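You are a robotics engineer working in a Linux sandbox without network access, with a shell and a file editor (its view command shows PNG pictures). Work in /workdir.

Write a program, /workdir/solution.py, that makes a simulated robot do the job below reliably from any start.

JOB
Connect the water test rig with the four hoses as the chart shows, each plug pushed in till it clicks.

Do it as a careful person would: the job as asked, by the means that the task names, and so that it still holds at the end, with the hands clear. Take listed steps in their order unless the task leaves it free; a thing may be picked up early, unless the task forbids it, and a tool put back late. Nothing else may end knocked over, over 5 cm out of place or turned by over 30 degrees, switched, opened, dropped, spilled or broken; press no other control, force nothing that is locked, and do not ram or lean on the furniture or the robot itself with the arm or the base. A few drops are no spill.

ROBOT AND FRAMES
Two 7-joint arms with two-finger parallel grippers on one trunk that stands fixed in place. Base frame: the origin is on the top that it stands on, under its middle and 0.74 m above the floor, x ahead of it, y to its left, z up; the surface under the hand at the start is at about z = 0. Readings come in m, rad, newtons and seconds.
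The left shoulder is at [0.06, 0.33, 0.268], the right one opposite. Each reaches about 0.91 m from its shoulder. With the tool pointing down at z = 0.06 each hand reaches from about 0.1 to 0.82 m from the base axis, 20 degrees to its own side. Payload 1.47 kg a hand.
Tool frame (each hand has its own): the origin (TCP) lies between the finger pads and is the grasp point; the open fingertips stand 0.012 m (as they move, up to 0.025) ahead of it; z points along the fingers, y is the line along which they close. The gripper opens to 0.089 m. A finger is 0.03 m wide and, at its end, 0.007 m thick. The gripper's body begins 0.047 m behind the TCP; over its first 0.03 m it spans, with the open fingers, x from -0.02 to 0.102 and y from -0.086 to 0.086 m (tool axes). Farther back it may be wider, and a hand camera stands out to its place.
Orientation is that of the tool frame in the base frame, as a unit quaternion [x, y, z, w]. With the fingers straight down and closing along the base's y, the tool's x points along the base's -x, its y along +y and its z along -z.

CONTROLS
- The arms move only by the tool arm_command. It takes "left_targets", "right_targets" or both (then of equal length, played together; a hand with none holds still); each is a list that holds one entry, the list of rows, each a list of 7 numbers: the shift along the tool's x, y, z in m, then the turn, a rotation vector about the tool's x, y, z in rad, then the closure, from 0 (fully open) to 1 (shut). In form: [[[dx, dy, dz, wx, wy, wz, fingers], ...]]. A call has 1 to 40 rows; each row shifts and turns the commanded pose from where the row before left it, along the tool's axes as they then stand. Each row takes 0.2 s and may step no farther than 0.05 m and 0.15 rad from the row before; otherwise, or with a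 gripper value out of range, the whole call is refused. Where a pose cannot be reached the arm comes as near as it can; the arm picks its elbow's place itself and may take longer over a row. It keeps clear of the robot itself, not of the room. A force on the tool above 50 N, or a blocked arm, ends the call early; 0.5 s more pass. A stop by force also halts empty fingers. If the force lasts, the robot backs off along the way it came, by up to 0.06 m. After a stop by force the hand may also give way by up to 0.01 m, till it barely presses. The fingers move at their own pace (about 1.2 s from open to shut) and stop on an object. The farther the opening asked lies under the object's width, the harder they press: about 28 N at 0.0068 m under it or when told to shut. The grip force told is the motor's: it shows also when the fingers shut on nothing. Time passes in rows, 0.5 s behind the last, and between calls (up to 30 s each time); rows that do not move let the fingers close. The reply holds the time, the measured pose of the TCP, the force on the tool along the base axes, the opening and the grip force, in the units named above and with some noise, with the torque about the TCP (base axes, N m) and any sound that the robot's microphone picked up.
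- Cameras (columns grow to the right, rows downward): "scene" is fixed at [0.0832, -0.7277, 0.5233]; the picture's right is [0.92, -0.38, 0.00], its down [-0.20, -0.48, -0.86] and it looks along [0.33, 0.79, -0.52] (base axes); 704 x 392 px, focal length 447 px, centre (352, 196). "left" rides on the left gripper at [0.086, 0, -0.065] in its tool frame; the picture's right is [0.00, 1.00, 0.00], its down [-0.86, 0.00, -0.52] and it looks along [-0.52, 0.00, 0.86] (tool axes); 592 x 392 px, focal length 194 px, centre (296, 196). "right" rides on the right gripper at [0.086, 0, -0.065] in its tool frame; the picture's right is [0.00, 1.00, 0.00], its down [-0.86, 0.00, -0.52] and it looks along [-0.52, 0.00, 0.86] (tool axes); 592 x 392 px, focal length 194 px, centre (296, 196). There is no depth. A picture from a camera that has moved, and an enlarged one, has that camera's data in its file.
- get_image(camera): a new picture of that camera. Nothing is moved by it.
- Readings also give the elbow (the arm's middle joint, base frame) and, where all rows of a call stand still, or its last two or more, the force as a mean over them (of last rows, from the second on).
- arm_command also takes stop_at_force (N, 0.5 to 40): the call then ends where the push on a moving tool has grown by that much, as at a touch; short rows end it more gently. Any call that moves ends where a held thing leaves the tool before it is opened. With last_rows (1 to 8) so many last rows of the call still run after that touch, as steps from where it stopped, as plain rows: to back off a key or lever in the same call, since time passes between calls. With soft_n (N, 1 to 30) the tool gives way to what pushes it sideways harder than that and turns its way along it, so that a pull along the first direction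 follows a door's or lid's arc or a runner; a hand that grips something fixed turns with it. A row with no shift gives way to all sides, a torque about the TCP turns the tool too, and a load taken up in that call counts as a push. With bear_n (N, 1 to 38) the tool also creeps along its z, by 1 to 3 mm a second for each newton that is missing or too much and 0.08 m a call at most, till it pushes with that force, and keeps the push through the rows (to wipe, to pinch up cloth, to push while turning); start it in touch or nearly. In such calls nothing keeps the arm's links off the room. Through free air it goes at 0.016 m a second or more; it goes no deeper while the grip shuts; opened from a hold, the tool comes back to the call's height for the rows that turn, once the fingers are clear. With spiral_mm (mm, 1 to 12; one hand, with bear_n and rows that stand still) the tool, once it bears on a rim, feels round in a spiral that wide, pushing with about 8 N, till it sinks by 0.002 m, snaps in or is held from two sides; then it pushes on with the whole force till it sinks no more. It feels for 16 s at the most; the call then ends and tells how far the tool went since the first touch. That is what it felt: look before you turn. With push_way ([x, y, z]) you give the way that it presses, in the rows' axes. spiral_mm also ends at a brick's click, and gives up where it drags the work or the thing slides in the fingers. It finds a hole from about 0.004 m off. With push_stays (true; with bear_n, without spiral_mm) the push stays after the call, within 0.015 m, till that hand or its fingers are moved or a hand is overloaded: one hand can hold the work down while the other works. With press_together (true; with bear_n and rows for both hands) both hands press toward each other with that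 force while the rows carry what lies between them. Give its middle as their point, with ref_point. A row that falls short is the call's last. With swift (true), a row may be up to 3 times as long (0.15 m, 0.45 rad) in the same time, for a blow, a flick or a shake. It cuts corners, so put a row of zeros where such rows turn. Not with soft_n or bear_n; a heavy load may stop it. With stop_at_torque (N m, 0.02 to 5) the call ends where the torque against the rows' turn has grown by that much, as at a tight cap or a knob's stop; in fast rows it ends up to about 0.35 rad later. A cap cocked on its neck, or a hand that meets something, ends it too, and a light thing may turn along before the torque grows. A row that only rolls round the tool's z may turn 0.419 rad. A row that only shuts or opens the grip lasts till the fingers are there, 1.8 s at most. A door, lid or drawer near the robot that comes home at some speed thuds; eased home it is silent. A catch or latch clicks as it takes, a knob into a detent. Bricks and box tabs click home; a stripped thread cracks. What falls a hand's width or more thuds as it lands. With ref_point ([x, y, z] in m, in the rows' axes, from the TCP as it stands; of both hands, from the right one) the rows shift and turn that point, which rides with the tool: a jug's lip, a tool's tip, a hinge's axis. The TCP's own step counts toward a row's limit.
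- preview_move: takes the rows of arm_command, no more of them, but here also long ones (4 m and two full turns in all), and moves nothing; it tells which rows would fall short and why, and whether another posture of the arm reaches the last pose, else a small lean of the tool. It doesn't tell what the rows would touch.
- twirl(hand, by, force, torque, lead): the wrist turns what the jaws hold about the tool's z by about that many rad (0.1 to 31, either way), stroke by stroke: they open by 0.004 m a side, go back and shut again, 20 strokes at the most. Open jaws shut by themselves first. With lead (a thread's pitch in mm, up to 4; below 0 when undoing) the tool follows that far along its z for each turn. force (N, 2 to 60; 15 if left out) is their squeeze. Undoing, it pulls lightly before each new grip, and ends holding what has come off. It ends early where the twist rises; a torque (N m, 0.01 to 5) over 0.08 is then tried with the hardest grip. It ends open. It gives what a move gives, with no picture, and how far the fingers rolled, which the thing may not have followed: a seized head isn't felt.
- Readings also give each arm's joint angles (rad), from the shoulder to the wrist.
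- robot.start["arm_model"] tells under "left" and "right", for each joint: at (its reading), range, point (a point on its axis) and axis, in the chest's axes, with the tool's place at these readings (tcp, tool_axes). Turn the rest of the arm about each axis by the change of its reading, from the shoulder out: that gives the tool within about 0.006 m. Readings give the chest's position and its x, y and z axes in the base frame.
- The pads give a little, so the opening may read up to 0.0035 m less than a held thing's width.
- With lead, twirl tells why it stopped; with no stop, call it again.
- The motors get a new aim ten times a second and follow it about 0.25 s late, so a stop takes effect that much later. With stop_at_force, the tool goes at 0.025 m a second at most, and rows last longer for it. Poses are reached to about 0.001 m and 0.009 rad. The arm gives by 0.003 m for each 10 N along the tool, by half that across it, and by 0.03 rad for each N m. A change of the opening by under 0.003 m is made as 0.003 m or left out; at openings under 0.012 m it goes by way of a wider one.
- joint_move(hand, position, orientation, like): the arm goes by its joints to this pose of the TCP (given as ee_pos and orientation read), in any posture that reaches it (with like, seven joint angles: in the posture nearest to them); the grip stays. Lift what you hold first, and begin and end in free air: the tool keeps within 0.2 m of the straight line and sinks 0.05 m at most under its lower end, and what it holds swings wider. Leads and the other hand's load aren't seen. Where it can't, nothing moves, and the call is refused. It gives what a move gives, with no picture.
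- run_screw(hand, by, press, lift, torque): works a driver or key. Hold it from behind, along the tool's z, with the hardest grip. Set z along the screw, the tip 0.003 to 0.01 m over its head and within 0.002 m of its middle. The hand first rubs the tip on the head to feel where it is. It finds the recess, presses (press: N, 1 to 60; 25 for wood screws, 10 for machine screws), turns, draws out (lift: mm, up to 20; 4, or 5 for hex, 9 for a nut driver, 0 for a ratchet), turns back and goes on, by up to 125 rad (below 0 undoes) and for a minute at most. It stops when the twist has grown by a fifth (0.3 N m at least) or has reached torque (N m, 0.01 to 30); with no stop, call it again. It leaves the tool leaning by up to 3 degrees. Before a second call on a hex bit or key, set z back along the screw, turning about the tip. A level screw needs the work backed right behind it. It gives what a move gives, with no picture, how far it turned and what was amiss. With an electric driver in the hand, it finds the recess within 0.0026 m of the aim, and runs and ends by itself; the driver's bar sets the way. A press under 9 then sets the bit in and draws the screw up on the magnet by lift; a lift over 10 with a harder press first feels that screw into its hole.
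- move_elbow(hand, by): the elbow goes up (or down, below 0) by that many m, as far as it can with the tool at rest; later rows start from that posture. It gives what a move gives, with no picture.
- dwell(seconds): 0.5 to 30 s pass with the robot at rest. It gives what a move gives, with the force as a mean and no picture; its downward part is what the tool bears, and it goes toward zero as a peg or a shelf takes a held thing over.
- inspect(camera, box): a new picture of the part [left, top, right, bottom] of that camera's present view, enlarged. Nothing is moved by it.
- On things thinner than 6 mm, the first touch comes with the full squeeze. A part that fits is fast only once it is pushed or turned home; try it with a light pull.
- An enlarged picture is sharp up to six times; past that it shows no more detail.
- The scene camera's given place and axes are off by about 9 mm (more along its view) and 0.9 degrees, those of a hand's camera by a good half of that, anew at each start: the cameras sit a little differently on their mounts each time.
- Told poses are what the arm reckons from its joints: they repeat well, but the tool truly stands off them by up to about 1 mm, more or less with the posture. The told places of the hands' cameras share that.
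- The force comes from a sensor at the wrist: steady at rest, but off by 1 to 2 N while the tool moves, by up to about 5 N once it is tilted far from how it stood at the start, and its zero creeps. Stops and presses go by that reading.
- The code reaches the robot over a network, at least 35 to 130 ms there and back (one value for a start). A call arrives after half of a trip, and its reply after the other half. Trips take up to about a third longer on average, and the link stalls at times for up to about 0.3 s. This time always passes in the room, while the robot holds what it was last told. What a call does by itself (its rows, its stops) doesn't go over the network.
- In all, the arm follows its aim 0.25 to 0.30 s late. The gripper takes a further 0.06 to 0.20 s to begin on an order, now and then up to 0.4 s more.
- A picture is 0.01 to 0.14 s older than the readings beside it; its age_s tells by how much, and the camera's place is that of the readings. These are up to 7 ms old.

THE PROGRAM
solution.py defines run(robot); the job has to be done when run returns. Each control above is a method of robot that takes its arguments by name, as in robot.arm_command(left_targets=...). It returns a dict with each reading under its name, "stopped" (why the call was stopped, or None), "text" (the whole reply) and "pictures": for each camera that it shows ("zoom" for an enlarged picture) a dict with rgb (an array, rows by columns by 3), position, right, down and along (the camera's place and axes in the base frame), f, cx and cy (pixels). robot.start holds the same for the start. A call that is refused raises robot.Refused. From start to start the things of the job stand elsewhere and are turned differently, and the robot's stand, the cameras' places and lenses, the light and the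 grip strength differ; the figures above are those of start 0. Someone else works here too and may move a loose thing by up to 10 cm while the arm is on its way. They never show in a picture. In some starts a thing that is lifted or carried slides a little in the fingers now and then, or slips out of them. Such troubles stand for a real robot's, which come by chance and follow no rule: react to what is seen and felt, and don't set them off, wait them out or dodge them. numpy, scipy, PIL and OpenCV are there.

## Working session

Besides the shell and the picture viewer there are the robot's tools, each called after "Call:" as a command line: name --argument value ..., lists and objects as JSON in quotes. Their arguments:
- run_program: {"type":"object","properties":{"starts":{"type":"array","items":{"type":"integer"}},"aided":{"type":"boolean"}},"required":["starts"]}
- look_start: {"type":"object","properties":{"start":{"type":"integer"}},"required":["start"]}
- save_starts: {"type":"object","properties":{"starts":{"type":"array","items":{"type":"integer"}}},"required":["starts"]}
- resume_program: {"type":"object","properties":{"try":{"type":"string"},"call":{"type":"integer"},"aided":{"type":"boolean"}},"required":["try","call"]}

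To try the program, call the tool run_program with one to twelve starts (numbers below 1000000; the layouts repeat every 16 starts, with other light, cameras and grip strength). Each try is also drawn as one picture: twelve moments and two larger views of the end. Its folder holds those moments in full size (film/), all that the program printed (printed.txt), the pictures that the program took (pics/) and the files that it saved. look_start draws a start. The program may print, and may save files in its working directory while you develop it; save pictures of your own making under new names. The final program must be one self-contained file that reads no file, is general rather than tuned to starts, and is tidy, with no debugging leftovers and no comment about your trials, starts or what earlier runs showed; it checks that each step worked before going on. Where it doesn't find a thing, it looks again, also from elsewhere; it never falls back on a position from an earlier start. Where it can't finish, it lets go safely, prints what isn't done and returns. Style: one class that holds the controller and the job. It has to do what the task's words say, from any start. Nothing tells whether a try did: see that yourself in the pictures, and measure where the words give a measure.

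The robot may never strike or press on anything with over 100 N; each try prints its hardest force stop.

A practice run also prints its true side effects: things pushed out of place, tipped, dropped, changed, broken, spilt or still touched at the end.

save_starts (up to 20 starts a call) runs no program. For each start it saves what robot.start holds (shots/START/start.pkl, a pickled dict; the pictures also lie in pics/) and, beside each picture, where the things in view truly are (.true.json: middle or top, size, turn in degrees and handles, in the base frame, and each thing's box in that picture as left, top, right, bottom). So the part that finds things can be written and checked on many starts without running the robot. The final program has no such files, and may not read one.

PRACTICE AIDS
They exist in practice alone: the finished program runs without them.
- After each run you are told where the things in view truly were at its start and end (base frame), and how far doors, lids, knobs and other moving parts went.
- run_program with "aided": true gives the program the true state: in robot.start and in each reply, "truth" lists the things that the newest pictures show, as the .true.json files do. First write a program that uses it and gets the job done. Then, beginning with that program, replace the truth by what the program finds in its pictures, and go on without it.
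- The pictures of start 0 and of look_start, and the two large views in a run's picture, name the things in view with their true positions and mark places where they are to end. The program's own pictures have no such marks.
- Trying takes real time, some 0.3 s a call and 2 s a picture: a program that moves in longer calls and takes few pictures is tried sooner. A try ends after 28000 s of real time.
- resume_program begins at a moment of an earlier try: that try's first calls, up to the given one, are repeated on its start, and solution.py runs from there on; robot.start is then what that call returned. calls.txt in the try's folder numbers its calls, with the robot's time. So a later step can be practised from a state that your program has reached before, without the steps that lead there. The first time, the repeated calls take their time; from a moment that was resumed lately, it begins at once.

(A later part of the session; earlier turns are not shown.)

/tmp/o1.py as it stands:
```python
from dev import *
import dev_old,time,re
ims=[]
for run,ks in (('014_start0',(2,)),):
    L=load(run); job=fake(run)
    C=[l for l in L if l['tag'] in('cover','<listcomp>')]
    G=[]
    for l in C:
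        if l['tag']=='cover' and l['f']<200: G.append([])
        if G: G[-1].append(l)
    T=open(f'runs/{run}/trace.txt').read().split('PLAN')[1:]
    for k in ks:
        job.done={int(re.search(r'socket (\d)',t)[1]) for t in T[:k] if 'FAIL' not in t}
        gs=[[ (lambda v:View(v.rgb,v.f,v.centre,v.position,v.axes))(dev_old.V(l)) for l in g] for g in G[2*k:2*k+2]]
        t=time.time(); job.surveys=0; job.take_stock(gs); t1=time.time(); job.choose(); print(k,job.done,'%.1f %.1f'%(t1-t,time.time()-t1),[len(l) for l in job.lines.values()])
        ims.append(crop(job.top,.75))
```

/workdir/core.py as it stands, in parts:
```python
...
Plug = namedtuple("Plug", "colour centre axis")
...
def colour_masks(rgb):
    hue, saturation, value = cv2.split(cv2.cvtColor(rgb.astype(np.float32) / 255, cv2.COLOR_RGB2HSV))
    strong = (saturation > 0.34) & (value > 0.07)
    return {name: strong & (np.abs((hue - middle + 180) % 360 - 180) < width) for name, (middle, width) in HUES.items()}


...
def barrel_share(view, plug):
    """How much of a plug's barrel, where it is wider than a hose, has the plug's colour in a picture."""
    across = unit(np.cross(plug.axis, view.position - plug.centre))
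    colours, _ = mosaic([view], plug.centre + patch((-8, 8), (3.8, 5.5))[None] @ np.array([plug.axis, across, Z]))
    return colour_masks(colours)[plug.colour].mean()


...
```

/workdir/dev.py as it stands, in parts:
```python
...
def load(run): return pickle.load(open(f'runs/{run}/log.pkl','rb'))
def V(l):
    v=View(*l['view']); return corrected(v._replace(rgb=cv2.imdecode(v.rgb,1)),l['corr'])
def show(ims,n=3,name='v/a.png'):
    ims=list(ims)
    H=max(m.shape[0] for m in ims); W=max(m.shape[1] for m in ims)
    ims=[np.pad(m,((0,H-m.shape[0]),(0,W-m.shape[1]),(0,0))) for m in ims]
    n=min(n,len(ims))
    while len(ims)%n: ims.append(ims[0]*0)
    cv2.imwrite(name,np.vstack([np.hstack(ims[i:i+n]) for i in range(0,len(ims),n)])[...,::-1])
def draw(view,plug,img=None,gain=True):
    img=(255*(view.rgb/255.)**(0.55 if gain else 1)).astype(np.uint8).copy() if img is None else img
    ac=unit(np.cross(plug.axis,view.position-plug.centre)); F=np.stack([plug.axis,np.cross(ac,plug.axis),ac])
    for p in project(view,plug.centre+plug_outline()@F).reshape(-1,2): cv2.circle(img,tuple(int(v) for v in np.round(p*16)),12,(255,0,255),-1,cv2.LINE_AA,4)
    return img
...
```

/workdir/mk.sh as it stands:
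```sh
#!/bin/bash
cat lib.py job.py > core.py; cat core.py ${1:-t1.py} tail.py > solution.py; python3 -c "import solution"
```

```bash
cd /workdir && sed -n 1,420p job.py
```

```text
class HoseJob:
    """The robot's controller and the job. A step that does not work raises a RuntimeError."""

    def __init__(self, robot):
        self.robot = robot
        self.state = robot.start
        self.sounds = []
        self.arms = [arm_of(name, robot.start) for name in ("left", "right")]
        self.chart = None  # the colour for each socket, from left to right
        self.sockets = None
        self.inward = X
        self.done, self.firm = set(), set()  # the sockets whose plugs have clicked, and have had a last press
        self.tried = []
        self.eyes = []  # from where the table was last seen
        self.fixed = None  # map of the heights of what must not be touched
        self.plugs, self.lines, self.others = {}, {}, {}  # by colour: loose plugs, hose, map of the other hoses
        self.log = []; self.surveys = 0; self.calls = 0  #D

    # ---- controller

    def reading(self, arm, name):
        return np.array(self.state[f"{arm.name}_{name}"], float)

    def pose(self, arm):
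        return self.reading(arm, "ee_pos"), Rotation.from_quat(self.reading(arm, "orientation")).as_matrix()

    def move(self, arm, *poses, step=0.04, turn=0.14, rest=0, **options):
        """Goes straight from pose to pose, then rests for some rows. Returns why it did not get there, or None."""
        position, axes = self.pose(arm)
        rows = []
        for goal, goal_axes in poses:
            shift, rotation = goal - position, turn_between(axes, goal_axes)
            count = int(max(np.linalg.norm(shift) / step, np.linalg.norm(rotation) / turn)) + 1
            for _ in range(count):
                rows.append(np.r_[axes.T @ shift / count, rotation / count, arm.closure].tolist())
                axes = axes @ Rotation.from_rotvec(rotation / count).as_matrix()
            position = goal
        rows += [[0.0] * 6 + [arm.closure]] * rest
        for first in range(0, len(rows), 40):
            self.state = self.robot.arm_command(**{f"{arm.name}_targets": [rows[first:first + 40]]}, **options)
            self.trace(arm, f'move {len(rows)} {list(options.values())[:1]} err {np.round((self.pose(arm)[0] - position) * 1000, 1)}')  #D
            self.sounds += [line for line in self.state["text"].splitlines() if line.startswith("heard")]
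            if self.state["stopped"] or "out of reach" in self.state["text"]:
                return self.state["stopped"] or "the hand fell short"
        return None

    def go(self, arm, *poses, **options):
        """A move that has to arrive."""
        stopped = self.move(arm, *poses, **options)
        if stopped or np.linalg.norm(self.pose(arm)[0] - poses[-1][0]) > 0.008:
            raise RuntimeError(stopped or "the hand fell short")

    def swing(self, arm, position, axes, wrist=0.0):
        """Goes by the joints to a pose in free air, which leaves the elbow up."""
        try:
            self.state = self.robot.joint_move(hand=arm.name, position=position.tolist(),
                                               orientation=Rotation.from_matrix(axes).as_quat().tolist(),
                                               like=posture(arm, position, axes, wrist).tolist())
            self.trace(arm, 'swing')  #D
            if not self.state["stopped"]:
                return
        except self.robot.Refused:
            import sys; print('REFUSED', sys.exc_info()[1])  #D
            pass
        if wrist:
            raise RuntimeError("the wrist could not be turned over")
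        self.go(arm, (position, axes))

    def open_to(self, arm, gap):
        closure = 1 - gap / FULL_GAP
        if closure != arm.closure:
            arm.closure = closure
            self.move(arm, rest=1)

    def park(self, arm):
        self.swing(arm, np.array([0.30, arm.side * 0.31, 0.26]), tool_axes(arm.side * 0.5, -0.5))

    def frame(self, arm):
        """Where a hand's camera now stands and looks. No picture is taken."""
        position, axes = self.pose(arm)
        view = arm.camera._replace(position=position + axes @ arm.camera.position, axes=axes @ arm.camera.axes)
        return corrected(view, arm.correction)

    def picture(self, arm, point, times):
        """An enlarged picture round a point, without the camera's correction."""
        whole = np.array(arm.camera.rgb.shape[1::-1])
        size = np.ceil(whole / times)
        corner = np.clip(np.round(project(self.frame(arm), point) - size / 2), 0, whole - size)
        reply = self.robot.inspect(camera=arm.name, box=[int(value) for value in (*corner, *(corner + size))])
        view = view_of(reply["pictures"]["zoom"])
        self.keep(arm, view._replace(position=self.pose(arm)[0] + view.axes @ arm.camera.axes.T @ arm.camera.position), reply)  #D
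        return view._replace(position=self.pose(arm)[0] + view.axes @ arm.camera.axes.T @ arm.camera.position)

    def look(self, arm, point, times):
        return corrected(self.picture(arm, point, times), arm.correction)

    def keep(self, arm, view, reply):  #D
        import inspect  #D
        tag = [f.function for f in inspect.stack(0)[1:6] if f.function not in ('look', 'picture', '<listcomp>')][0]  #D
        self.log.append(dict(view=tuple(view._replace(rgb=cv2.imencode('.png', view.rgb, [16, 1])[1])), hand=arm.name, pose=self.pose(arm), corr=arm.correction.copy(), tag=tag, gap=self.reading(arm, 'finger_gap'), truth=reply.get('truth'), done=set(self.done), survey=self.surveys))  #D
        self.calls += 1; print('    pic', len(self.log) - 1, tag)  #D
#D
    def trace(self, arm, what):  #D
        s, h = self.state, arm.name; self.calls += 1  #D
        extra = [l for l in s['text'].split('\n') if not l.startswith(('clock', 'left_', 'right_', 'chest', 'left joints', 'right joints', 'stops so far'))]  #D
        print('   ', self.calls, s['clock'], h[0], what, s[h + '_ee_pos'], 'F', s[h + '_contact_force'], 'gap', s[h + '_finger_gap'], 'J', np.round(s[h + '_joint angles'], 2), 'Ey', s[h + '_elbow'][1], extra or '')  #D
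#D
    # ---- the rig and its chart

    def read_chart(self, arm):
        for y, times in ((0.0, 1.5), (0.1, 1.5), (-0.1, 1.5), (0.05, 1.1), (-0.05, 2.0)):
            self.move(arm, (np.array([0.30, y, 0.33]), tool_axes(0, 0.55)), rest=1)
            frame = self.frame(arm)
            self.chart = chart_order(self.look(arm, frame.position + frame.axes[:, 2], times))
            if self.chart:
                return
        raise RuntimeError("the chart could not be read")

    def find_sockets(self, arm):
        found = []
        for y, z in ((0.08, 0.17), (-0.06, 0.17), (0.15, 0.19), (-0.13, 0.19), (0.0, 0.15), (0.12, 0.15), (-0.1, 0.15)):
            self.move(arm, (np.array([0.26, y, z]), tool_axes(0, 0.45)), rest=1)
            for place in socket_row([self.look(arm, [0.37, y + side, SOCKET_HEIGHT], 2.6) for side in (0.4, 0.0, -0.4)]):
                if all(np.linalg.norm(place - known) > 0.025 for known in found):
                    found.append(place)
            if len(found) == SOCKETS:
                self.sockets = np.array(sorted(found, key=lambda place: -place[1]))
                return
            if len(found) > SOCKETS:
                found = []
        raise RuntimeError("the rig's eight sockets were not found")

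    def calibrate(self, arm):
        """Finds how a hand's camera sits, and just where the sockets are, from several standpoints."""
        front, middle, sights = self.sockets[:, 0].mean(), np.clip(self.sockets[:, 1].mean(), -0.05, 0.05), []
        for number, (rise, (back, y, z, yaw, pitch, roll)) in enumerate(product((0.0, 0.02), CALIBRATION_POSES)):
            position = np.array([front - back, middle + arm.side * y, z + rise])
            axes = tool_axes(arm.side * yaw, pitch, arm.side * roll)
            if number == 0:
                self.swing(arm, position + 0.04 * Z, axes)
            self.move(arm, (position, axes), rest=2)
            frame = self.frame(arm)
            facing = unit(self.sockets - frame.position) @ self.inward > 0.42
            for index in np.flatnonzero(in_view(frame, self.sockets) & facing):
                picture = self.picture(arm, self.sockets[index], 5)
                view, reach = corrected(picture, arm.correction), 0.028 if number < 2 else 0.012
                place = socket_near(view, self.sockets[index], self.inward, reach, RING_RADIUS)
                if place is not None:
                    sights.append((picture, index, project(view, place)))
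            arm.correction, self.sockets, miss = fit_camera(sights, arm.correction, self.sockets)
            if number + 1 >= len(CALIBRATION_POSES) and len(sights) >= 16 and miss < 0.0006:
                arm.sockets = self.sockets
                print(arm.name, 'sights', len(sights), 'miss %.2f' % (miss * 1000), np.round(self.sockets[[0, -1]].ravel() * 1000, 1))  #D
                return
        raise RuntimeError(f"the {arm.name} camera could not be calibrated")

    def study_rig(self):
        left, right = self.arms
        self.park(left)
        self.park(right)
        self.read_chart(right)
        self.find_sockets(right)
        for arm in (right, left):
            self.calibrate(arm)
            self.swing(arm, self.pose(arm)[0] + 0.07 * Z, tool_axes(0, -0.3))
            self.park(arm)
        self.sockets = left.sockets + np.linspace(0, 1, SOCKETS)[:, None] * (right.sockets - left.sockets)
        self.inward = unit(np.cross(self.sockets[0] - self.sockets[-1], Z))

    def depth(self, points):
        """How far behind the rig's face points lie."""
        return (points - self.sockets.mean(0)) @ self.inward

    def sockets_for(self, colour):
        return [index for index in range(SOCKETS) if self.chart[index] == colour]

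    def seated(self, index):
        """The plug as it sits in a socket."""
        return Plug(self.chart[index], self.sockets[index] - SEAT * self.inward, self.inward)

    # ---- the hoses on the table

    def survey(self, standpoint):
        """Looks down on the table with both hands, from one of three standpoints."""
        front, groups = self.sockets[:, 0].mean(), []
        for arm in self.arms:
            y = arm.side * 0.19 + (0.0, 0.04, -0.04)[standpoint % 3]
            self.swing(arm, np.array([max(front - 0.05, 0.3), y, 0.36]), tool_axes(0, -0.54))
            self.open_to(arm, FULL_GAP)
            tiles = ((front - 0.18, 1.2), (front - 0.26, 2.7), (front - 0.10, 2.7))
            groups.append([self.look(arm, [x, y + arm.side * 0.03, 0.0], times) for x, times in tiles])
        self.take_stock(groups)

    def take_stock(self, groups):
        """Checks that the plugs that were put in are still there, and finds the others and the hoses."""
        for index in sorted(self.done):
            share = max(barrel_share(view, self.seated(index)) for views in groups for view in views)
            if share < 0.8: print('SEATED', index, '%.2f' % share)  #D
            if share < 0.3:
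                self.done.remove(index)
        self.eyes, rgb = [views[0].position for views in groups], table_map(groups)
        brass = brass_mask(rgb)
        self.fixed = self.obstacles(brass)
        free = (self.depth(TABLE) < -0.007) & (self.fixed < 0) & (TABLE[..., 0] > -0.03)
        masks = {colour: fill_holes(mask, 90) & free for colour, mask in colour_masks(rgb).items()}
        for colour, own in masks.items():
            ends = [self.sockets[index] - 0.05 * self.inward for index in self.sockets_for(colour) if index in self.done]
            self.plugs[colour] = find_plugs(colour, own, brass)[:2 - len(ends)]
            self.others[colour] = np.any([mask for mask in masks.values() if mask is not own], axis=0)
            self.lines[colour] = trace_hose(own, self.others[colour], ends + [plug.centre for plug in self.plugs[colour]])
        self.top = rgb.copy()  #D
        for line in self.lines.values():  #D
            for p in line: cv2.circle(self.top, tuple(int(v) for v in np.round((p - TABLE[0, 0])[1::-1] * 1000)), 1, (255, 255, 255), -1)  #D
        for p in sum(self.plugs.values(), []): cv2.line(self.top, *(tuple(int(v) for v in np.round((q - TABLE[0, 0])[1::-1] * 1000)) for q in (p.centre, p.centre + .035 * p.axis)), (255, 0, 255), 2)  #D
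        cv2.imwrite('top%02d.jpg' % self.surveys, self.top[::-1, ::-1, ::-1]); self.surveys += 1  #D

    def obstacles(self, brass):
        """A map of the heights of the rig, the seated plugs, the robot's mast and any wooden boards."""
        depth, along = self.depth(TABLE), np.cross(Z, self.inward)
        beside = ((TABLE - self.sockets[0]) @ along < 0.05) & ((TABLE - self.sockets[-1]) @ along > -0.05)
        boards = ndimage.maximum_filter(ndimage.minimum_filter(fill_holes(brass, 2500), 35), 39)
        heights = np.select([beside & (depth > 0.02), beside & (depth > -0.001), beside & (depth > -0.007),
                             np.hypot(TABLE[..., 0], TABLE[..., 1]) < 0.06, boards],
                            [2 * BLOCK_HEIGHT, BLOCK_HEIGHT, 0.009, 0.3, BOARD_HEIGHT], -0.01)
        for index in self.done:
            lane = np.abs((TABLE - self.sockets[index]) @ along) < PLUG_RADIUS + 0.002
            heights[lane & (depth > -0.045) & (depth < 0)] = SOCKET_HEIGHT + PLUG_RADIUS
        return heights

    # ---- choosing the next step

    def clears(self, pose, gap):
        """Whether the hand in a pose is clear of what must not be touched."""
        points = pose[0] + hand_points(gap) @ pose[1].T
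        return np.all(at(self.fixed, points) < points[:, 2])

    def crowding(self, colour, pose):
        """The shares of the room between the fingers, and of that under them, that other hoses take up."""
        return np.array([at(self.others[colour], pose[0] + patch((-19, 19), across) @ pose[1].T).mean()
                         for across in ((0, 6), (9, 19))])

    def fenced_in(self, place, socket):
        """The cost of a place in the loop of a connected hose that a plug would hook on its way to a socket."""
        cost = 0.0
        for colour, line in self.lines.items():
            first, last = self.sockets_for(colour)
            if {first, last} <= self.done and not first < socket < last:
                loop = np.vstack([self.sockets[first], line, self.sockets[last]])[:, :2].astype(np.float32)
                if cv2.pointPolygonTest(loop, (float(place[0]), float(place[1])), False) > 0:
                    cost = max(cost, 6 + 120 * abs(place[1] - self.sockets[np.clip(socket, first, last), 1]))
        return cost

    def anchored(self, colour):
        return bool(self.done.intersection(self.sockets_for(colour)))

    def rams(self, colour, push):
        """Whether a loose hose that is pushed along would run its leading plug into a board."""
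        line = self.lines[colour]
        line = line if (line[0] - line[-1]) @ push > 0 else line[::-1]
        way = line[0] + TIP * unit(line[0] - line[3]) + np.linspace(0.2, 1, 12)[:, None, None] * push
        return not self.anchored(colour) and np.any(at(self.fixed, way + patch((-15, 15), (0, 6), 0.006)) == BOARD_HEIGHT)

    def grasp_cost(self, plug, grasp, socket, anchored):
        """How much is in the way of a plug's grasp. Anchored means that the other end of its hose is plugged in."""
        first, last = grasp_poses(plug, grasp)
        if not (self.clears(first, GAP) and self.clears(last, GAP)):
            return np.inf
        return (self.crowding(plug.colour, first) @ (40, 6) + self.crowding(plug.colour, last) @ (6, 1)
                + 3 * (not self.clears(last, GAP + 0.004)) + np.abs(grasp) @ (20, 5)
                + (self.fenced_in(first[0], socket) if anchored else 0))

    def place_cost(self, plug, socket, anchored):
        """How hard a plug would be to take if it lay in some place."""
        room = min(np.linalg.norm((plug.centre - arm.points[0])[:2]) for arm in self.arms)
        return (min(self.grasp_cost(plug, grasp, socket, anchored) for grasp in GRASPS)
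                + 200 * max(0.175 - room, 0) + 60 * max(0.1 - plug.centre[0], 0))

    def loose_ends(self):
        """Yields each loose end, with its socket and its hose's line from there on."""
        for colour, line in self.lines.items():
            free = [index for index in self.sockets_for(colour) if index not in self.done]
            if len(free) == 1 or line[0, 1] < line[-1, 1]:
                line = line[::-1]
            if len(line) > 10:
                yield from (End(colour, socket, way) for socket, way in zip(free, (line, line[::-1])))

    def trailing(self, end):
        """Where a hose's other plug comes to lie if this end goes in first, and how far that is a push, not a drag."""
        other = end._replace(line=end.line[::-1])
        slack = HOSE_SPAN - np.linalg.norm(other.line[:-3] - self.sockets[end.socket], axis=1)
        plug, push = stretch_of(other, np.argmax(slack > 0)), max(slack[0], 0)
        return plug._replace(centre=plug.centre + push * plug.axis), push

    def fencing(self, end, other):
        """How badly one hose's loop would lie round the plug that trails behind another hose's end."""
        (first, last), (low, high) = self.sockets_for(end.colour), self.sockets_for(other.colour)
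        (left, right), (plug, push) = self.sockets[[first, last], 1], self.trailing(other)
        radius = np.hypot(self.depth(plug.centre) / LOOP_DEPTH, (2 * plug.centre[1] - left - right) / (left - right))
        if (high < first or last < low) and radius < 1.1 and push < 0.03:
            return 1 + 60 * abs(plug.centre[1] - (left if high < first else right))
        return 0.0

    def order_cost(self, end, ends):
        """How far down the list an end comes.

        A hose that is begun comes first, then those nearest to the rig. The first end of a hose should drag the
        second to a good place, and the hose's loop should not come to lie round another hose's second end.
        """
        if self.anchored(end.colour):
            return 0.0
        plug, push = self.trailing(end)
        return (np.interp(-self.depth(end.line).mean(), (0, 0.08, 0.4), (2, 7.4, 17)) + 20 * push + 80 * max(push - 0.04, 0)
                + min(self.place_cost(plug, sum(self.sockets_for(end.colour)) - end.socket, True), 12) / 3
                + sum(max(self.fencing(end, other) - self.fencing(other, end), 0) for other in ends))

    def shifts(self, end):
        """Yields the ways to shift a hose so that its plug comes free, each with its cost.

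        The hose is drawn back along itself by some centimetres, and swung about its other end, away from the rig.
        """
        anchored, pivot = self.anchored(end.colour), end.line[-1]
        stretches = [stretch_of(end, steps) for steps in range(5, len(end.line) - 7, 2)]
        for steps, swing in HELD_SHIFTS if anchored else FREE_SHIFTS:
            if steps + 3 >= len(end.line):
                continue
            angle = swing * np.sign(end.line[0, 1] - pivot[1])
            plug = swung(stretch_of(end, steps), pivot, angle)
            spring = 10 * anchored * max(plug.axis @ self.inward - 0.25, 0)
            cost = 2.5 + 0.08 * abs(steps) + 2 * abs(swing) + self.place_cost(plug, end.socket, anchored) + spring
            reach = 9 if anchored or swing else len(stretches)
            for (number, stretch), sense in product(enumerate(stretches[:reach]), (1, -1)):
                pull, stretch = -0.01 * steps * stretch.axis, stretch._replace(axis=sense * stretch.axis)
                goal = swung(stretch._replace(centre=stretch.centre + pull), pivot, angle)
                start, _, finish = shift_poses(stretch, goal)
                if (self.clears(grasp_poses(stretch)[0], GAP + 0.004) and self.clears(finish, GAP + 0.01)
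                        and not self.rams(end.colour, pull)):
                    passed = [((start[0] + finish[0]) / 2, start[1]), finish]
                    yield (cost + number / reach + self.crowding(end.colour, start) @ (40, 40)
                           + sum(self.crowding(end.colour, pose) @ (3, 3) for pose in passed),
                           Plan(stretch, end.socket, (0, 0), goal))

    def options(self):
        """Yields the ways to go on, each with its cost. What has been tried in the same place costs more."""
        ends = list(self.loose_ends())
        for end in ends:
            due = self.order_cost(end, ends)
            print('   cost', end.colour, end.socket, '%.1f' % due, [np.round([self.grasp_cost(p, s, end.socket, self.anchored(end.colour)) for s in GRASPS[:35]], 1).reshape(7, 5).min(1) for p in self.plugs[end.colour] if np.linalg.norm(p.centre - end.line[0]) < 0.01])  #D
            grasps = [(self.grasp_cost(plug, grasp, end.socket, self.anchored(end.colour)), Plan(plug, end.socket, grasp))
                      for plug in self.plugs[end.colour] if np.linalg.norm(plug.centre - end.line[0]) < 0.01
                      for grasp in GRASPS]
            shifted = sum(old.socket == end.socket and old.goal is not None for old in self.tried)
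            for cost, plan in grasps + [(cost + 0.7 * shifted, plan) for cost, plan in self.shifts(end)]:
                if cost < 25:
                    yield due + cost + sum(0.5 + 1.5 * (old.grasp == plan.grasp) for old in self.tried_at(plan.plug)), plan

    def tried_at(self, plug):
        return [plan for plan in self.tried
                if plan.plug.colour == plug.colour and np.linalg.norm(plan.plug.centre - plug.centre) < 0.025]

    def ready_pose(self, socket):
        """Where the hand holds a plug a little in front of a socket."""
        position = self.sockets[socket] - (TIP + GRIP_BACK + 0.022) * self.inward + GRIP_DEPTH * Z
        return position, tool_axes(yaw_of(self.inward))

    def lift_poses(self, colour, pose):
        """The way up from a grasp. A pin on which another hose may lie is first drawn out from under that."""
        position, axes = pose
        drawn = position + 0.04 * axes[:, 0] + 0.006 * Z, axes
        near = at(self.others[colour], position + patch((-40, 10), (0, 14)) @ axes.T).mean() > 0.01
        if near and self.clears(drawn, GAP) and not self.rams(colour, drawn[0] - position):
            return [drawn, above(drawn)]
        return [above(pose)]

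    def assign(self, plan, poses):
        """The plan with an arm and a posture that reach all its poses, or None."""
        arms = sorted(self.arms, key=lambda arm: -arm.side * (poses[0][0][1] + poses[-1][0][1]))
        used = Counter((old.wrist < 0, old.arm.name) for old in self.tried_at(plan.plug))
        for wrist, arm in sorted(product(WRISTS, arms), key=lambda way: used[way[0] < 0, way[1].name]):
            if reaches(arm, wrist, poses):
                return plan._replace(arm=arm, wrist=wrist)
        return None

    def choose(self):
        """The cheapest option that an arm can carry out, with that arm and its posture, or None."""
        for cost, plan in sorted(self.options(), key=lambda option: option[0])[:400]:
            poses, ready = grasp_poses(plan.plug, plan.grasp), self.ready_pose(plan.socket)
            if plan.goal:
                poses += shift_poses(plan.plug, plan.goal)
            else:
                poses += self.lift_poses(plan.plug.colour, poses[-1])
                poses += [above(ready), ready, (ready[0] + 0.04 * self.inward, ready[1])]
            plan = self.assign(plan, poses)
            if plan:
                arm, wrist = plan.arm, plan.wrist  #D
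                print('PLAN', plan.plug.colour, *[f'[{p.centre[0] * 1000:.0f} {p.centre[1] * 1000:.0f} {np.degrees(yaw_of(p.axis)):.0f}]' for p in (plan.plug, plan.goal) if p], 'socket', plan.socket, 'comb%.0f' % (plan.grasp[0] * 1000) if plan.grasp[0] else '', 'lean%.2f' % plan.grasp[1] if plan.grasp[1] else '', arm.name[0].upper() + 'f' * (wrist < 0), 'cost %.1f' % cost, 'call', self.calls)  #D
                return plan
        return None

    # ---- handling plugs and hoses

    def step_in(self, arm, wrist):
        """Takes the other hand aside and this one to its station, in the posture that the work needs."""
        other = next(other for other in self.arms if other is not arm)
        self.swing(other, np.array([0.3, other.side * 0.38, 0.36]), tool_axes(other.side * 0.6, -0.54))
        self.open_to(arm, GAP)
        self.swing(arm, *arm.station)
        if wrist:
            self.swing(arm, *arm.station, wrist)

    def step_out(self, arm):
        """Lets go, and takes the hand up and back to its station. A hose that hangs on a finger is stripped off."""
        self.open_to(arm, GAP + 0.004)
        for force, back, sway in ((5, 0.1, 0.5), (6, 0.16, -0.5), (8, 0.06, -0.9), (10, 0.13, 0.9), (12, 0.2, 0.0)):
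            start = above(self.pose(arm), 0.125)
            stopped = self.move(arm, start, approach_poses(arm, start)[0], arm.station, step=0.02, stop_at_force=force)
            if not stopped or "force" not in stopped:
                break
            print('NOTE caught', self.reading(arm, 'contact_force')); self.look(arm, self.pose(arm)[0], 2)  #D
            place = start[0] - (self.depth(start[0]) + back) * self.inward
            self.move(arm, above((place, tool_axes(sway)), 0.075), step=0.02, stop_at_force=8)
```

```bash
cd /workdir && sed -n 420,622p job.py; cat t1.py tail.py t4.py t4.json; cat dev.py rep.py o1.py
```

```text
            self.move(arm, above((place, tool_axes(sway)), 0.075), step=0.02, stop_at_force=8)
        if abs(self.reading(arm, "joint angles")[4]) > 1:
            self.swing(arm, *arm.station)

    def locate(self, arm, plug, doubt, rises=(0.0,)):
        """A close look at a plug that may have moved along itself, or lie raised. Also tells how much of it shows."""
        view, across = self.look(arm, plug.centre, 3.5), np.cross(Z, plug.axis)
        ray = min((eye - plug.centre for eye in self.eyes), key=np.linalg.norm)
        plug = max((plug._replace(centre=plug.centre + rise * ray / ray[2]) for rise in rises),
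                   key=lambda guess: barrel_share(view, guess) - 12 * guess.centre[2])
        seen = fit_plug(view, plug, np.array([doubt * plug.axis, 0.002 * across, 0.002 * Z]),
                        np.array([0.08 * across, (0.05 + 4 * (plug.centre[2] - PLUG_RADIUS)) * Z]))
        if plug.centre[2] > 0.012 and rises[1:]: print('NOTE raised %.0f %.0f' % (seen.centre[2] * 1000, np.degrees(seen.axis[2])))  #D
        self.log[-1].update(guess=tuple(plug), fit=tuple(seen))  #D
        print('   table fit', np.round((seen.centre - plug.centre) * 1000, 1), 'yaw %.1f tilt %.1f score %.2f share %.2f' % (np.degrees(wrap(yaw_of(seen.axis) - yaw_of(plug.axis))), np.degrees(seen.axis[2]), fit_plug.score, barrel_share(view, seen)))  #D
        return seen, barrel_share(view, seen)

    def check_grip(self, arm, radius):
        if abs(self.reading(arm, "finger_gap") - 2 * radius) > 0.002:
            raise RuntimeError("the fingers do not hold what they should")

    def come_down(self, arm, pose):
        """Lowers the hand gently to a pose, as far as the fingers get."""
        self.go(arm, above(pose, pose[0][2] + 0.044), step=0.01)
        self.move(arm, pose, step=0.004, stop_at_force=6)

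    def slide_to(self, arm, pose):
        self.move(arm, above(pose, self.pose(arm)[0][2] + 0.0005), step=0.005, stop_at_force=8)

    def grip(self, arm, pose, radius):
        """Settles the fingers round a plug or a hose and shuts them on it."""
        self.move(arm, pose, step=0.002, stop_at_force=6)
        print('   down', np.round((self.pose(arm)[0] - pose[0]) * 1000, 1))  #D
        if np.linalg.norm(self.pose(arm)[0] - pose[0]) > 0.011:
            raise RuntimeError("the fingers did not get down")
        self.open_to(arm, 0.0)
        self.check_grip(arm, radius)

    def pick_up(self, plan):
        """Grips a plug on the table, and returns it in the tool's frame."""
        arm, (plug, share) = plan.arm, self.locate(plan.arm, plan.plug, 0.0025, (0.0, 0.008, 0.016, 0.024, 0.032, 0.04))
        if share < 0.4:
            raise RuntimeError("the plug is not where it was")
        first, last = grasp_poses(plug, plan.grasp)
        self.come_down(arm, first)
        if plan.grasp[0]:
            self.slide_to(arm, last)
            dragged = (self.locate(arm, plug, 0.005)[0].centre - plug.centre) @ last[1][:, 0]
            print('NOTE dragged %.1f' % (dragged * 1000))  #D
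            if abs(dragged) > 0.003:
                last = last[0] + dragged * last[1][:, 0], last[1]
                self.slide_to(arm, last)
        self.grip(arm, last, PLUG_RADIUS)
        depth = self.pose(arm)[0][2] - max(plug.centre[2] - 0.002, PLUG_RADIUS)
        slope = plug.axis[2] if abs(plug.axis[2]) > 0.1 else 0.0
        return Plug(plug.colour, depth * Z - GRIP_BACK * X, -unit(X + slope * Z))

    def sight(self, arm, held, socket):
        """One close look for both the held plug (given and returned in the tool's frame) and the socket's mouth."""
        position, axes = self.pose(arm)
        back, across, down = axes.T
        plug = Plug(held.colour, position + axes @ held.centre, axes @ held.axis)
        view = self.look(arm, plug.centre - 0.006 * back, 3.6)
        ray = unit(plug.centre - view.position)
        seen = fit_plug(view, plug, np.array([0.003 * np.cross(ray, across), 0.002 * ray, 0.0007 * across]),
                        np.array([0.07 * down, 0.01 * across]))
        mouth = socket_near(view, arm.sockets[socket], self.inward, 0.005, MOUTH_RADIUS)
        self.log[-1].update(guess=tuple(plug), fit=tuple(seen))  #D
        print('   hand fit', np.round((seen.centre - position) @ axes * 1000, 1), 'tilt %.1f score %.2f' % (np.degrees(seen.axis @ down), fit_plug.score), 'mouth', None if mouth is None else np.round((mouth - arm.sockets[socket])[1:] * 1000, 1), [(np.round((t['centre'] - position) @ axes * 1000, 1), t['tilt']) for t in self.log[-1]['truth'] or [] if t['name'] == held.colour + ' hose plug' and np.linalg.norm(t['centre'] - position) < 0.05] or '')  #D
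        if mouth is None:
            if barrel_share(view, seen) < 0.7:
                raise RuntimeError("the plug does not sit well in the fingers")
            mouth = arm.sockets[socket]
        return Plug(held.colour, (seen.centre - position) @ axes, seen.axis @ axes), mouth

    def heard(self, *words):
        return any(word in sound for sound in self.sounds for word in words)

    def press(self, arm, zero, force, limit):
        """Pushes the held plug (pulls it, with a force below 0) step by step, giving way to the sides.

        Ends at that force, at any sound, or after a way of limit. Tells whether the force was reached.
        """
        way, start, sounds = np.sign(force) * self.inward, self.pose(arm)[0], len(self.sounds)
        for _ in range(30):
            (position, axes), load = self.pose(arm), self.reading(arm, "contact_force") - zero
            missing = abs(force) + load @ way
            if missing < 0 or len(self.sounds) > sounds or (position - start) @ way > limit:
                return missing < 0
            step = np.clip(GIVE[0] * missing, 0.001, 0.0025) * way + GIVE * (load - (load @ way) * way)
            self.move(arm, (position + step, axes), step=0.002)
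        return False

    def push_home(self, arm, held, socket):
        """From the ready pose, pushes the held plug into its socket. Tells whether it clicked and stood a light pull."""
        held, mouth = self.sight(arm, held, socket)
        if held.centre[0] > -0.005:
            raise RuntimeError("the plug is held too near its pin")
        axes = tool_axes(yaw_of(self.inward), np.clip(0.045 + 0.7 * held.axis[2], -0.15, 0.25))
        touch = mouth - axes @ (held.centre + TIP * held.axis)
        for distance in (0.012, 0.004):
            self.move(arm, (touch - distance * self.inward, axes), step=0.004, stop_at_force=10)
        zero = self.reading(arm, "contact_force")
        self.sounds.clear()
        self.press(arm, zero, 7, 0.022)
        print('   first', np.round((self.pose(arm)[0] - touch)[0] * 1000, 1))  #D
        if (self.pose(arm)[0] - touch) @ self.inward < 0.003:
            self.move(arm, rest=2, bear_n=10, spiral_mm=6, push_way=(self.inward @ axes).tolist())
            print('NOTE spiral', np.round((self.pose(arm)[0] - touch) * 1000, 1))  #D
        for angle in (0.0, 0.06, -0.12, 0.18, -0.24):
            if angle and not self.heard("snap", "click"):
                print('NOTE rock', angle)  #D
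                (position, axes), turn = self.pose(arm), Rotation.from_rotvec(angle * np.cross(self.inward, Z)).as_matrix()
                pin = mouth + 0.008 * self.inward
                self.move(arm, (pin + turn @ (position - pin), turn @ axes), turn=0.025)
            if not self.heard("snap", "click"):
                self.press(arm, zero, 26 + 20 * abs(angle), 0.02)
        print('   pushed', np.round((self.pose(arm)[0] - touch) * 1000, 1), self.heard("snap", "click"))  #D
        holds = self.press(arm, zero, -2, 0.008)
        return holds and self.heard("snap", "click") and not self.heard("pop")

    def plug_in(self, plan):
        """Takes a plug to its socket and pushes it home. One that will not go in is laid back."""
        arm, ready, held = plan.arm, self.ready_pose(plan.socket), self.pick_up(plan)
        taken = self.pose(arm)
        try:
            self.go(arm, *self.lift_poses(held.colour, taken), above(ready), step=0.02, turn=0.1, stop_at_force=7)
            for _ in range(3):
                self.go(arm, ready, step=0.005, rest=1, stop_at_force=15)
                self.check_grip(arm, PLUG_RADIUS)
                if self.push_home(arm, held, plan.socket):
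                    self.done.add(plan.socket)
                    return
                position, axes = self.pose(arm)
                self.go(arm, (position - 0.02 * self.inward, axes), step=0.002, stop_at_force=30)
            raise RuntimeError("the plug did not go in")
        except RuntimeError:
            if self.reading(arm, "finger_gap") > HOSE_RADIUS:
                self.move(arm, above(self.pose(arm)), above(taken), step=0.02, turn=0.1, stop_at_force=15)
                self.move(arm, above(self.pose(arm), taken[0][2] + 0.002), step=0.005, stop_at_force=5)
            raise

    def shift_hose(self, plan):
        pose = grasp_poses(plan.plug)[0]
        self.come_down(plan.arm, pose)
        self.grip(plan.arm, pose, HOSE_RADIUS)
        self.move(plan.arm, *shift_poses(plan.plug, plan.goal), step=0.005, stop_at_force=7)

    def firm_up(self, plan):
        """Presses a seated plug once more: a tug on its hose may have drawn it out a little."""
        pose = grasp_poses(plan.plug)[0]
        self.come_down(plan.arm, pose)
        zero = self.reading(plan.arm, "contact_force")
        self.grip(plan.arm, pose, PLUG_RADIUS)
        p0 = self.pose(plan.arm)[0]; f0 = self.reading(plan.arm, "contact_force") - zero; self.sounds.clear()  #D
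        self.press(plan.arm, zero, 20, 0.01)
        self.press(plan.arm, zero, -0.1, 0.003)
        print('NOTE firm %.1f Fy %.0f' % ((self.pose(plan.arm)[0] - p0)[0] * 1000, f0[1]), *self.sounds)  #D
        self.firm.add(plan.socket)

    def carry_out(self, plan, work):
        self.tried.append(plan)
        try:
            self.step_in(plan.arm, plan.wrist)
            self.go(plan.arm, *approach_poses(plan.arm, grasp_poses(plan.plug, plan.grasp)[0]), rest=1)
            work(plan)
        except RuntimeError as failure:
            print(f"{plan.plug.colour} hose: {failure}; looking again")
        self.step_out(plan.arm)

    def connect_all(self):
        idle = 0
        while True:
            self.survey(idle)
            if len(self.done & self.firm) == SOCKETS:
                return
            if idle > 4 or len(self.tried) >= 7 * SOCKETS:
                raise RuntimeError("no further plug could be pushed home")
            plan = self.choose()
            idle = 0 if plan else idle + 1
            if plan:
                self.firm.clear()
                self.carry_out(plan, self.shift_hose if plan.goal else self.plug_in)
            elif len(self.done) == SOCKETS:
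                for socket in sorted(self.done - self.firm):
                    plan = self.assign(Plan(self.seated(socket), socket, (0, 0)), grasp_poses(self.seated(socket)))
                    if plan:
                        self.carry_out(plan, self.firm_up)

    def run(self):
        try:
            self.study_rig()
            self.connect_all()
            print("All eight plugs are in as the chart shows.")
        except (RuntimeError, self.robot.Refused) as failure:
            sure = self.firm if len(self.done) == SOCKETS else self.done
            missing = [f"socket {index + 1}" + (f" ({self.chart[index]})" if self.chart else "")
                       for index in range(SOCKETS) if index not in sure]
            print(f"Not done: {failure}. Not connected, counted from the left: {', '.join(missing)}.")
            for arm in self.arms:
                self.open_to(arm, GAP + 0.007)
                position, axes = self.pose(arm)
                self.move(arm, (position + max(0.2 - position[2], 0) * Z, axes))
def test(job,robot):
    job.run()


def restore(job,path,done=()):
    import pickle
    d=pickle.load(open(path,'rb'))
    job.chart,job.sockets,job.inward,job.done=d['chart'],d['sockets'],d['inward'],set(done)
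    for a in job.arms:
        a.correction,c,*s=d['arms'][a.name]; a.sockets=s[0] if s else job.sockets; a.camera=View(*c); a.closure=1-job.reading(a,'finger_gap')/0.0888 if job.reading(a,'gripper_force')<5 else 1.0; a.closure=float(np.clip(a.closure,0,1))
def run(robot):
    import pickle,sys,traceback
    np.set_printoptions(precision=4,suppress=True,linewidth=170)
    if 'arm_model' not in robot.start or 'left' not in robot.start.get('pictures',{}):
        s=pickle.load(open('/workdir/shots/0/start.pkl','rb'))
        if 'left_ee_pos' not in robot.start: robot.start.update(robot.dwell(seconds=0.5))
        robot.start['arm_model']=s['arm_model']; robot.start['pictures']=s['pictures']
    job=HoseJob(robot)
    out=sys.stdout; sys.stdout=open('trace.txt','w')
    try:
        test(job,robot)
    finally:
        sys.stdout.close(); sys.stdout=out
        pickle.dump(job.log,open('log.pkl','wb'))
        pickle.dump(dict(chart=job.chart,sockets=job.sockets,inward=job.inward,arms={a.name:(a.correction,tuple(a.camera),a.sockets) for a in job.arms}),open('job.pkl','wb'))
def test(job,robot):
    import json
    run,done,n=json.load(open('/workdir/t4.json'))
    restore(job,f'/workdir/runs/{run}/job.pkl',done)
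    if n<0: job.step_out(job.arms[-n-1])
    for k in range(n):
        job.survey(0); plan=job.choose()
        if plan: job.carry_out(plan,job.shift_hose if plan.goal else job.plug_in)
    job.survey(0)
["028_start44",[2,5,6,7],2]
import pickle, numpy as np, cv2, os, sys, io, contextlib
from core import *
np.set_printoptions(precision=4,suppress=True,linewidth=170)
def load(run): return pickle.load(open(f'runs/{run}/log.pkl','rb'))
def V(l):
    v=View(*l['view']); return corrected(v._replace(rgb=cv2.imdecode(v.rgb,1)),l['corr'])
def show(ims,n=3,name='v/a.png'):
    ims=list(ims)
    H=max(m.shape[0] for m in ims); W=max(m.shape[1] for m in ims)
    ims=[np.pad(m,((0,H-m.shape[0]),(0,W-m.shape[1]),(0,0))) for m in ims]
    n=min(n,len(ims))
    while len(ims)%n: ims.append(ims[0]*0)
    cv2.imwrite(name,np.vstack([np.hstack(ims[i:i+n]) for i in range(0,len(ims),n)])[...,::-1])
def draw(view,plug,img=None,gain=True):
    img=(255*(view.rgb/255.)**(0.55 if gain else 1)).astype(np.uint8).copy() if img is None else img
    ac=unit(np.cross(plug.axis,view.position-plug.centre)); F=np.stack([plug.axis,np.cross(ac,plug.axis),ac])
    for p in project(view,plug.centre+plug_outline()@F).reshape(-1,2): cv2.circle(img,tuple(int(v) for v in np.round(p*16)),12,(255,0,255),-1,cv2.LINE_AA,4)
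    return img
def fake(run):
    job=HoseJob(SimpleNamespace(start=pickle.load(open('shots/0/start.pkl','rb'))))
    d=pickle.load(open(f'runs/{run}/job.pkl','rb')); job.chart,job.sockets,job.inward=d['chart'],d['sockets'],d['inward']
    return job
def stock(job,L,k):
    S=[l for l in L if l['tag']=='survey' and l['survey']==k]
    job.done=set(S[0]['done']); job.surveys=0; job.take_stock([[V(l) for l in S if l['hand']==h] for h in ('left','right')])
def crop(top,s=.6): return cv2.resize(top[::-1,::-1][100:500,100:1100],None,fx=s,fy=s,interpolation=cv2.INTER_AREA)
def rep(f,*pairs):
    s=open(f).read()
    for a,b in zip(pairs[::2],pairs[1::2]):
        assert s.count(a)==1,(s.count(a),a); s=s.replace(a,b)
    open(f,'w').write(s)
def between(f,a,b,new):
    s=open(f).read(); i=s.index(a); j=s.index(b,i); open(f,'w').write(s[:i]+new+s[j:])
from dev import *
import time
for run,ks in zip(sys.argv[1::2],sys.argv[2::2]):
    L=load(run); job=fake(run)
    for k in ks.split(','):
        t=time.time(); stock(job,L,int(k)); t1=time.time(); print(run,k,end=' '); job.choose()
```

```bash
cd /workdir && ./mk.sh && grep -v "^    pic" runs/030_start44/trace.txt | grep -E "PLAN|table fit|NOTE|hose:|down|hand fit|thud" | head -30; cat > d1.py <<'E'
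from dev import *
L=load('030_start44')
ims=[]
for i,l in enumerate(L):
    if l['tag']=='locate':
        v=V(l); im=draw(v,Plug(*l['guess'])); im=draw(v,Plug(*l['fit']),im); ims.append(im); print(i,l['survey'],l['guess'],l['fit'],v.position,v.rgb.shape,v.f)
show(ims,2)
E
python3 d1.py
```

```text
PLAN blue [306 87 98] socket 0   L cost 8.7 call 8
   table fit [-1.6 -4.8 -4.5] yaw -0.1 tilt -1.6 score 0.39 share 0.33
blue hose: the plug is not where it was; looking again
PLAN blue [305 88 98] socket 0  lean0.07 Lf cost 9.5 call 24
   table fit [-0.9 -1.3  0.9] yaw 10.3 tilt 9.1 score 0.40 share 0.50
   down [-0.3 -0.1  0.2]
   hand fit [-18.8  -0.7  12.9] tilt -3.9 score 0.41 mouth None 
blue hose: the plug does not sit well in the fingers; looking again
    41 468.3 l move 15 [5] err [-0.5  0.   0.6] [0.1895, 0.11, 0.1206] F [-0.1, 0.5, -0.3] gap 0.0252 J [-0.64 -0.66  1.3   2.52 -2.35 -1.    0.7 ] Ey 0.189 ['heard: thud']
6 1 ('blue', array([0.3057, 0.0867, 0.0075]), array([-0.1471,  0.9891,  0.    ])) ('blue', array([0.3042, 0.082 , 0.003 ]), array([-0.1448,  0.989 , -0.0287])) [ 0.3196 -0.0075  0.148 ] (392, 592, 3) 676.2
13 2 ('blue', array([0.3054, 0.0881, 0.0075]), array([-0.1322,  0.9912,  0.    ])) ('blue', array([0.3044, 0.0868, 0.0084]), array([-0.3031,  0.9395,  0.1595])) [ 0.3284 -0.0047  0.1464] (392, 592, 3) 676.2
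```

View /workdir/v/a.png

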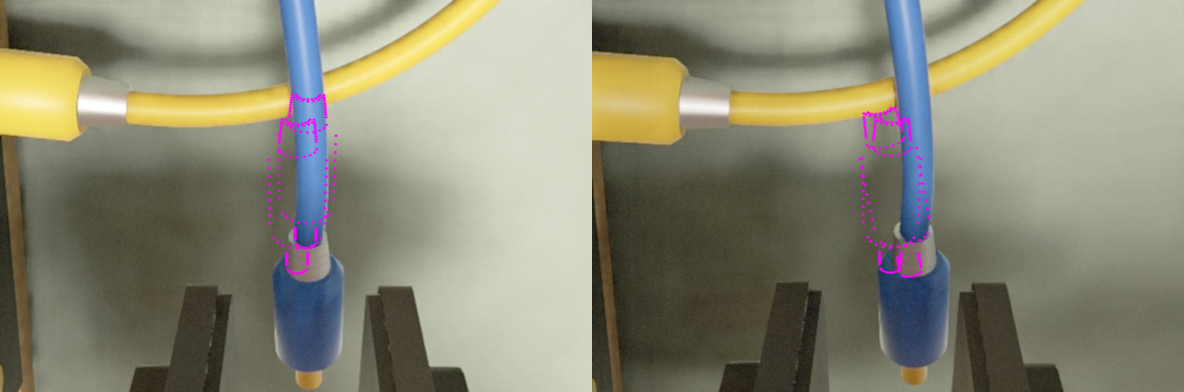

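```bash
cd /workdir && cat > d1.py <<'E'
from dev import *
L=load('030_start44')
ims=[]
for i,l in enumerate(L):
    if l['tag']=='locate':
        eyes=[V(s).position for s in L if s['tag']=='survey' and s['survey']==l['survey']-1][::3]
        v=V(l); plug=Plug(*l['guess']); print(eyes)
        ray=min((e-plug.centre for e in eyes),key=np.linalg.norm); im=None
        for r in np.arange(0,0.05,0.008):
            g=plug._replace(centre=plug.centre+r*ray/ray[2]); print(r,barrel_share(v,g))
            if r in (0.024,0.032): im=draw(v,g,im)
        ims.append(im); m=colour_masks(v.rgb)['blue']; ims.append(np.dstack([m*255]*3).astype(np.uint8))
show(ims,2)
E
python3 d1.py
```

```text
[array([0.2807, 0.19  , 0.4526]), array([ 0.2857, -0.1893,  0.4594])]
0.0 0.5
0.008 0.4444444444444444
0.016 0.3055555555555556
0.024 0.6111111111111112
0.032 0.8472222222222222
0.04 0.5416666666666666
0.048 0.125
[array([0.2814, 0.1902, 0.4528]), array([ 0.2861, -0.1883,  0.459 ])]
0.0 0.5
0.008 0.4166666666666667
0.016 0.2361111111111111
0.024 0.5138888888888888
0.032 0.7638888888888888
0.04 0.5138888888888888
0.048 0.027777777777777776
```

View /workdir/v/a.png

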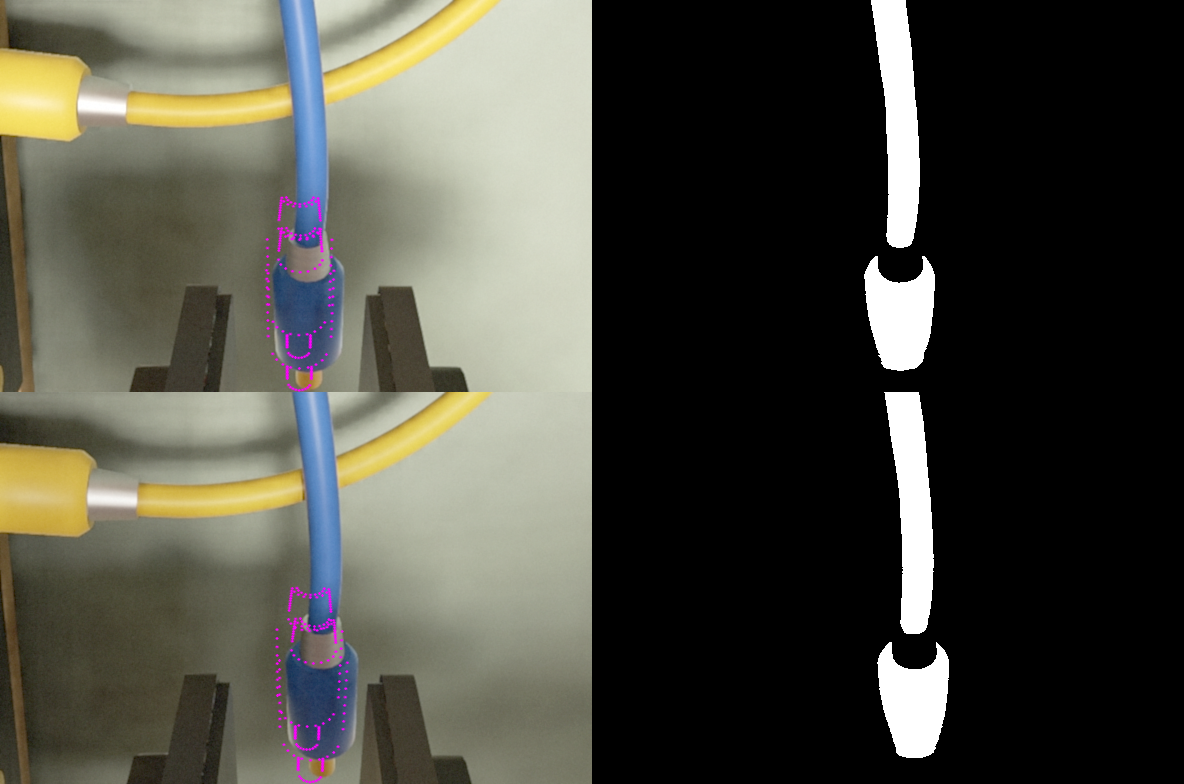

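```bash
cd /workdir && ls runs | tail -32 | tr '\n' ' '; echo; grep -h "table fit" runs/02[5-9]*/trace.txt | awk '{for(i=1;i<=NF;i++) if($i=="score") print $(i+1)}' | sort | uniq -c | tr '\n' ' '; echo; grep -h "hand fit" runs/02[5-9]*/trace.txt | awk '{for(i=1;i<=NF;i++) if($i=="score") print $(i+1)}' | sort | uniq -c | tr '\n' ' '
```

```text
016_start16 016_start19 016_start23 016_start26 017_start19 018_start19 019_start23 020_start32 020_start33 020_start34 020_start35 021_start32 022_start32 023_start35 024_start34 025_start34 026_start36 026_start37 026_start38 026_start39 026_start40 026_start49 027_start32 028_start41 028_start42 028_start43 028_start44 028_start45 028_start46 028_start47 029_start41 030_start44 
      1 0.39       1 0.41       1 0.53       1 0.61       1 0.64       1 0.66       1 0.68       2 0.69       2 0.70       1 0.71       3 0.72       7 0.73       3 0.74       2 0.75       3 0.76       6 0.78       5 0.80       5 0.81       2 0.82       4 0.83       5 0.84       3 0.85       6 0.86       2 0.87       7 0.88       6 0.89       7 0.90       9 0.91       4 0.92       6 0.93       6 0.94       4 0.95       6 0.96       2 0.97       2 0.98       2 0.99       3 1.00       1 1.01       2 1.02       1 1.03       3 1.04       1 1.05       1 1.06       2 1.07       1 1.09 
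      2 0.36       1 0.50       2 0.56       1 0.57       2 0.58       1 0.59       2 0.61       2 0.63       6 0.64       5 0.65       2 0.66       8 0.67      11 0.68       9 0.69       3 0.70       6 0.71       6 0.72       7 0.73      12 0.74      10 0.75       6 0.76       8 0.77       2 0.78       2 0.79       5 0.80       1 0.81       3 0.82       1 0.83       3 0.84       1 0.86 
```

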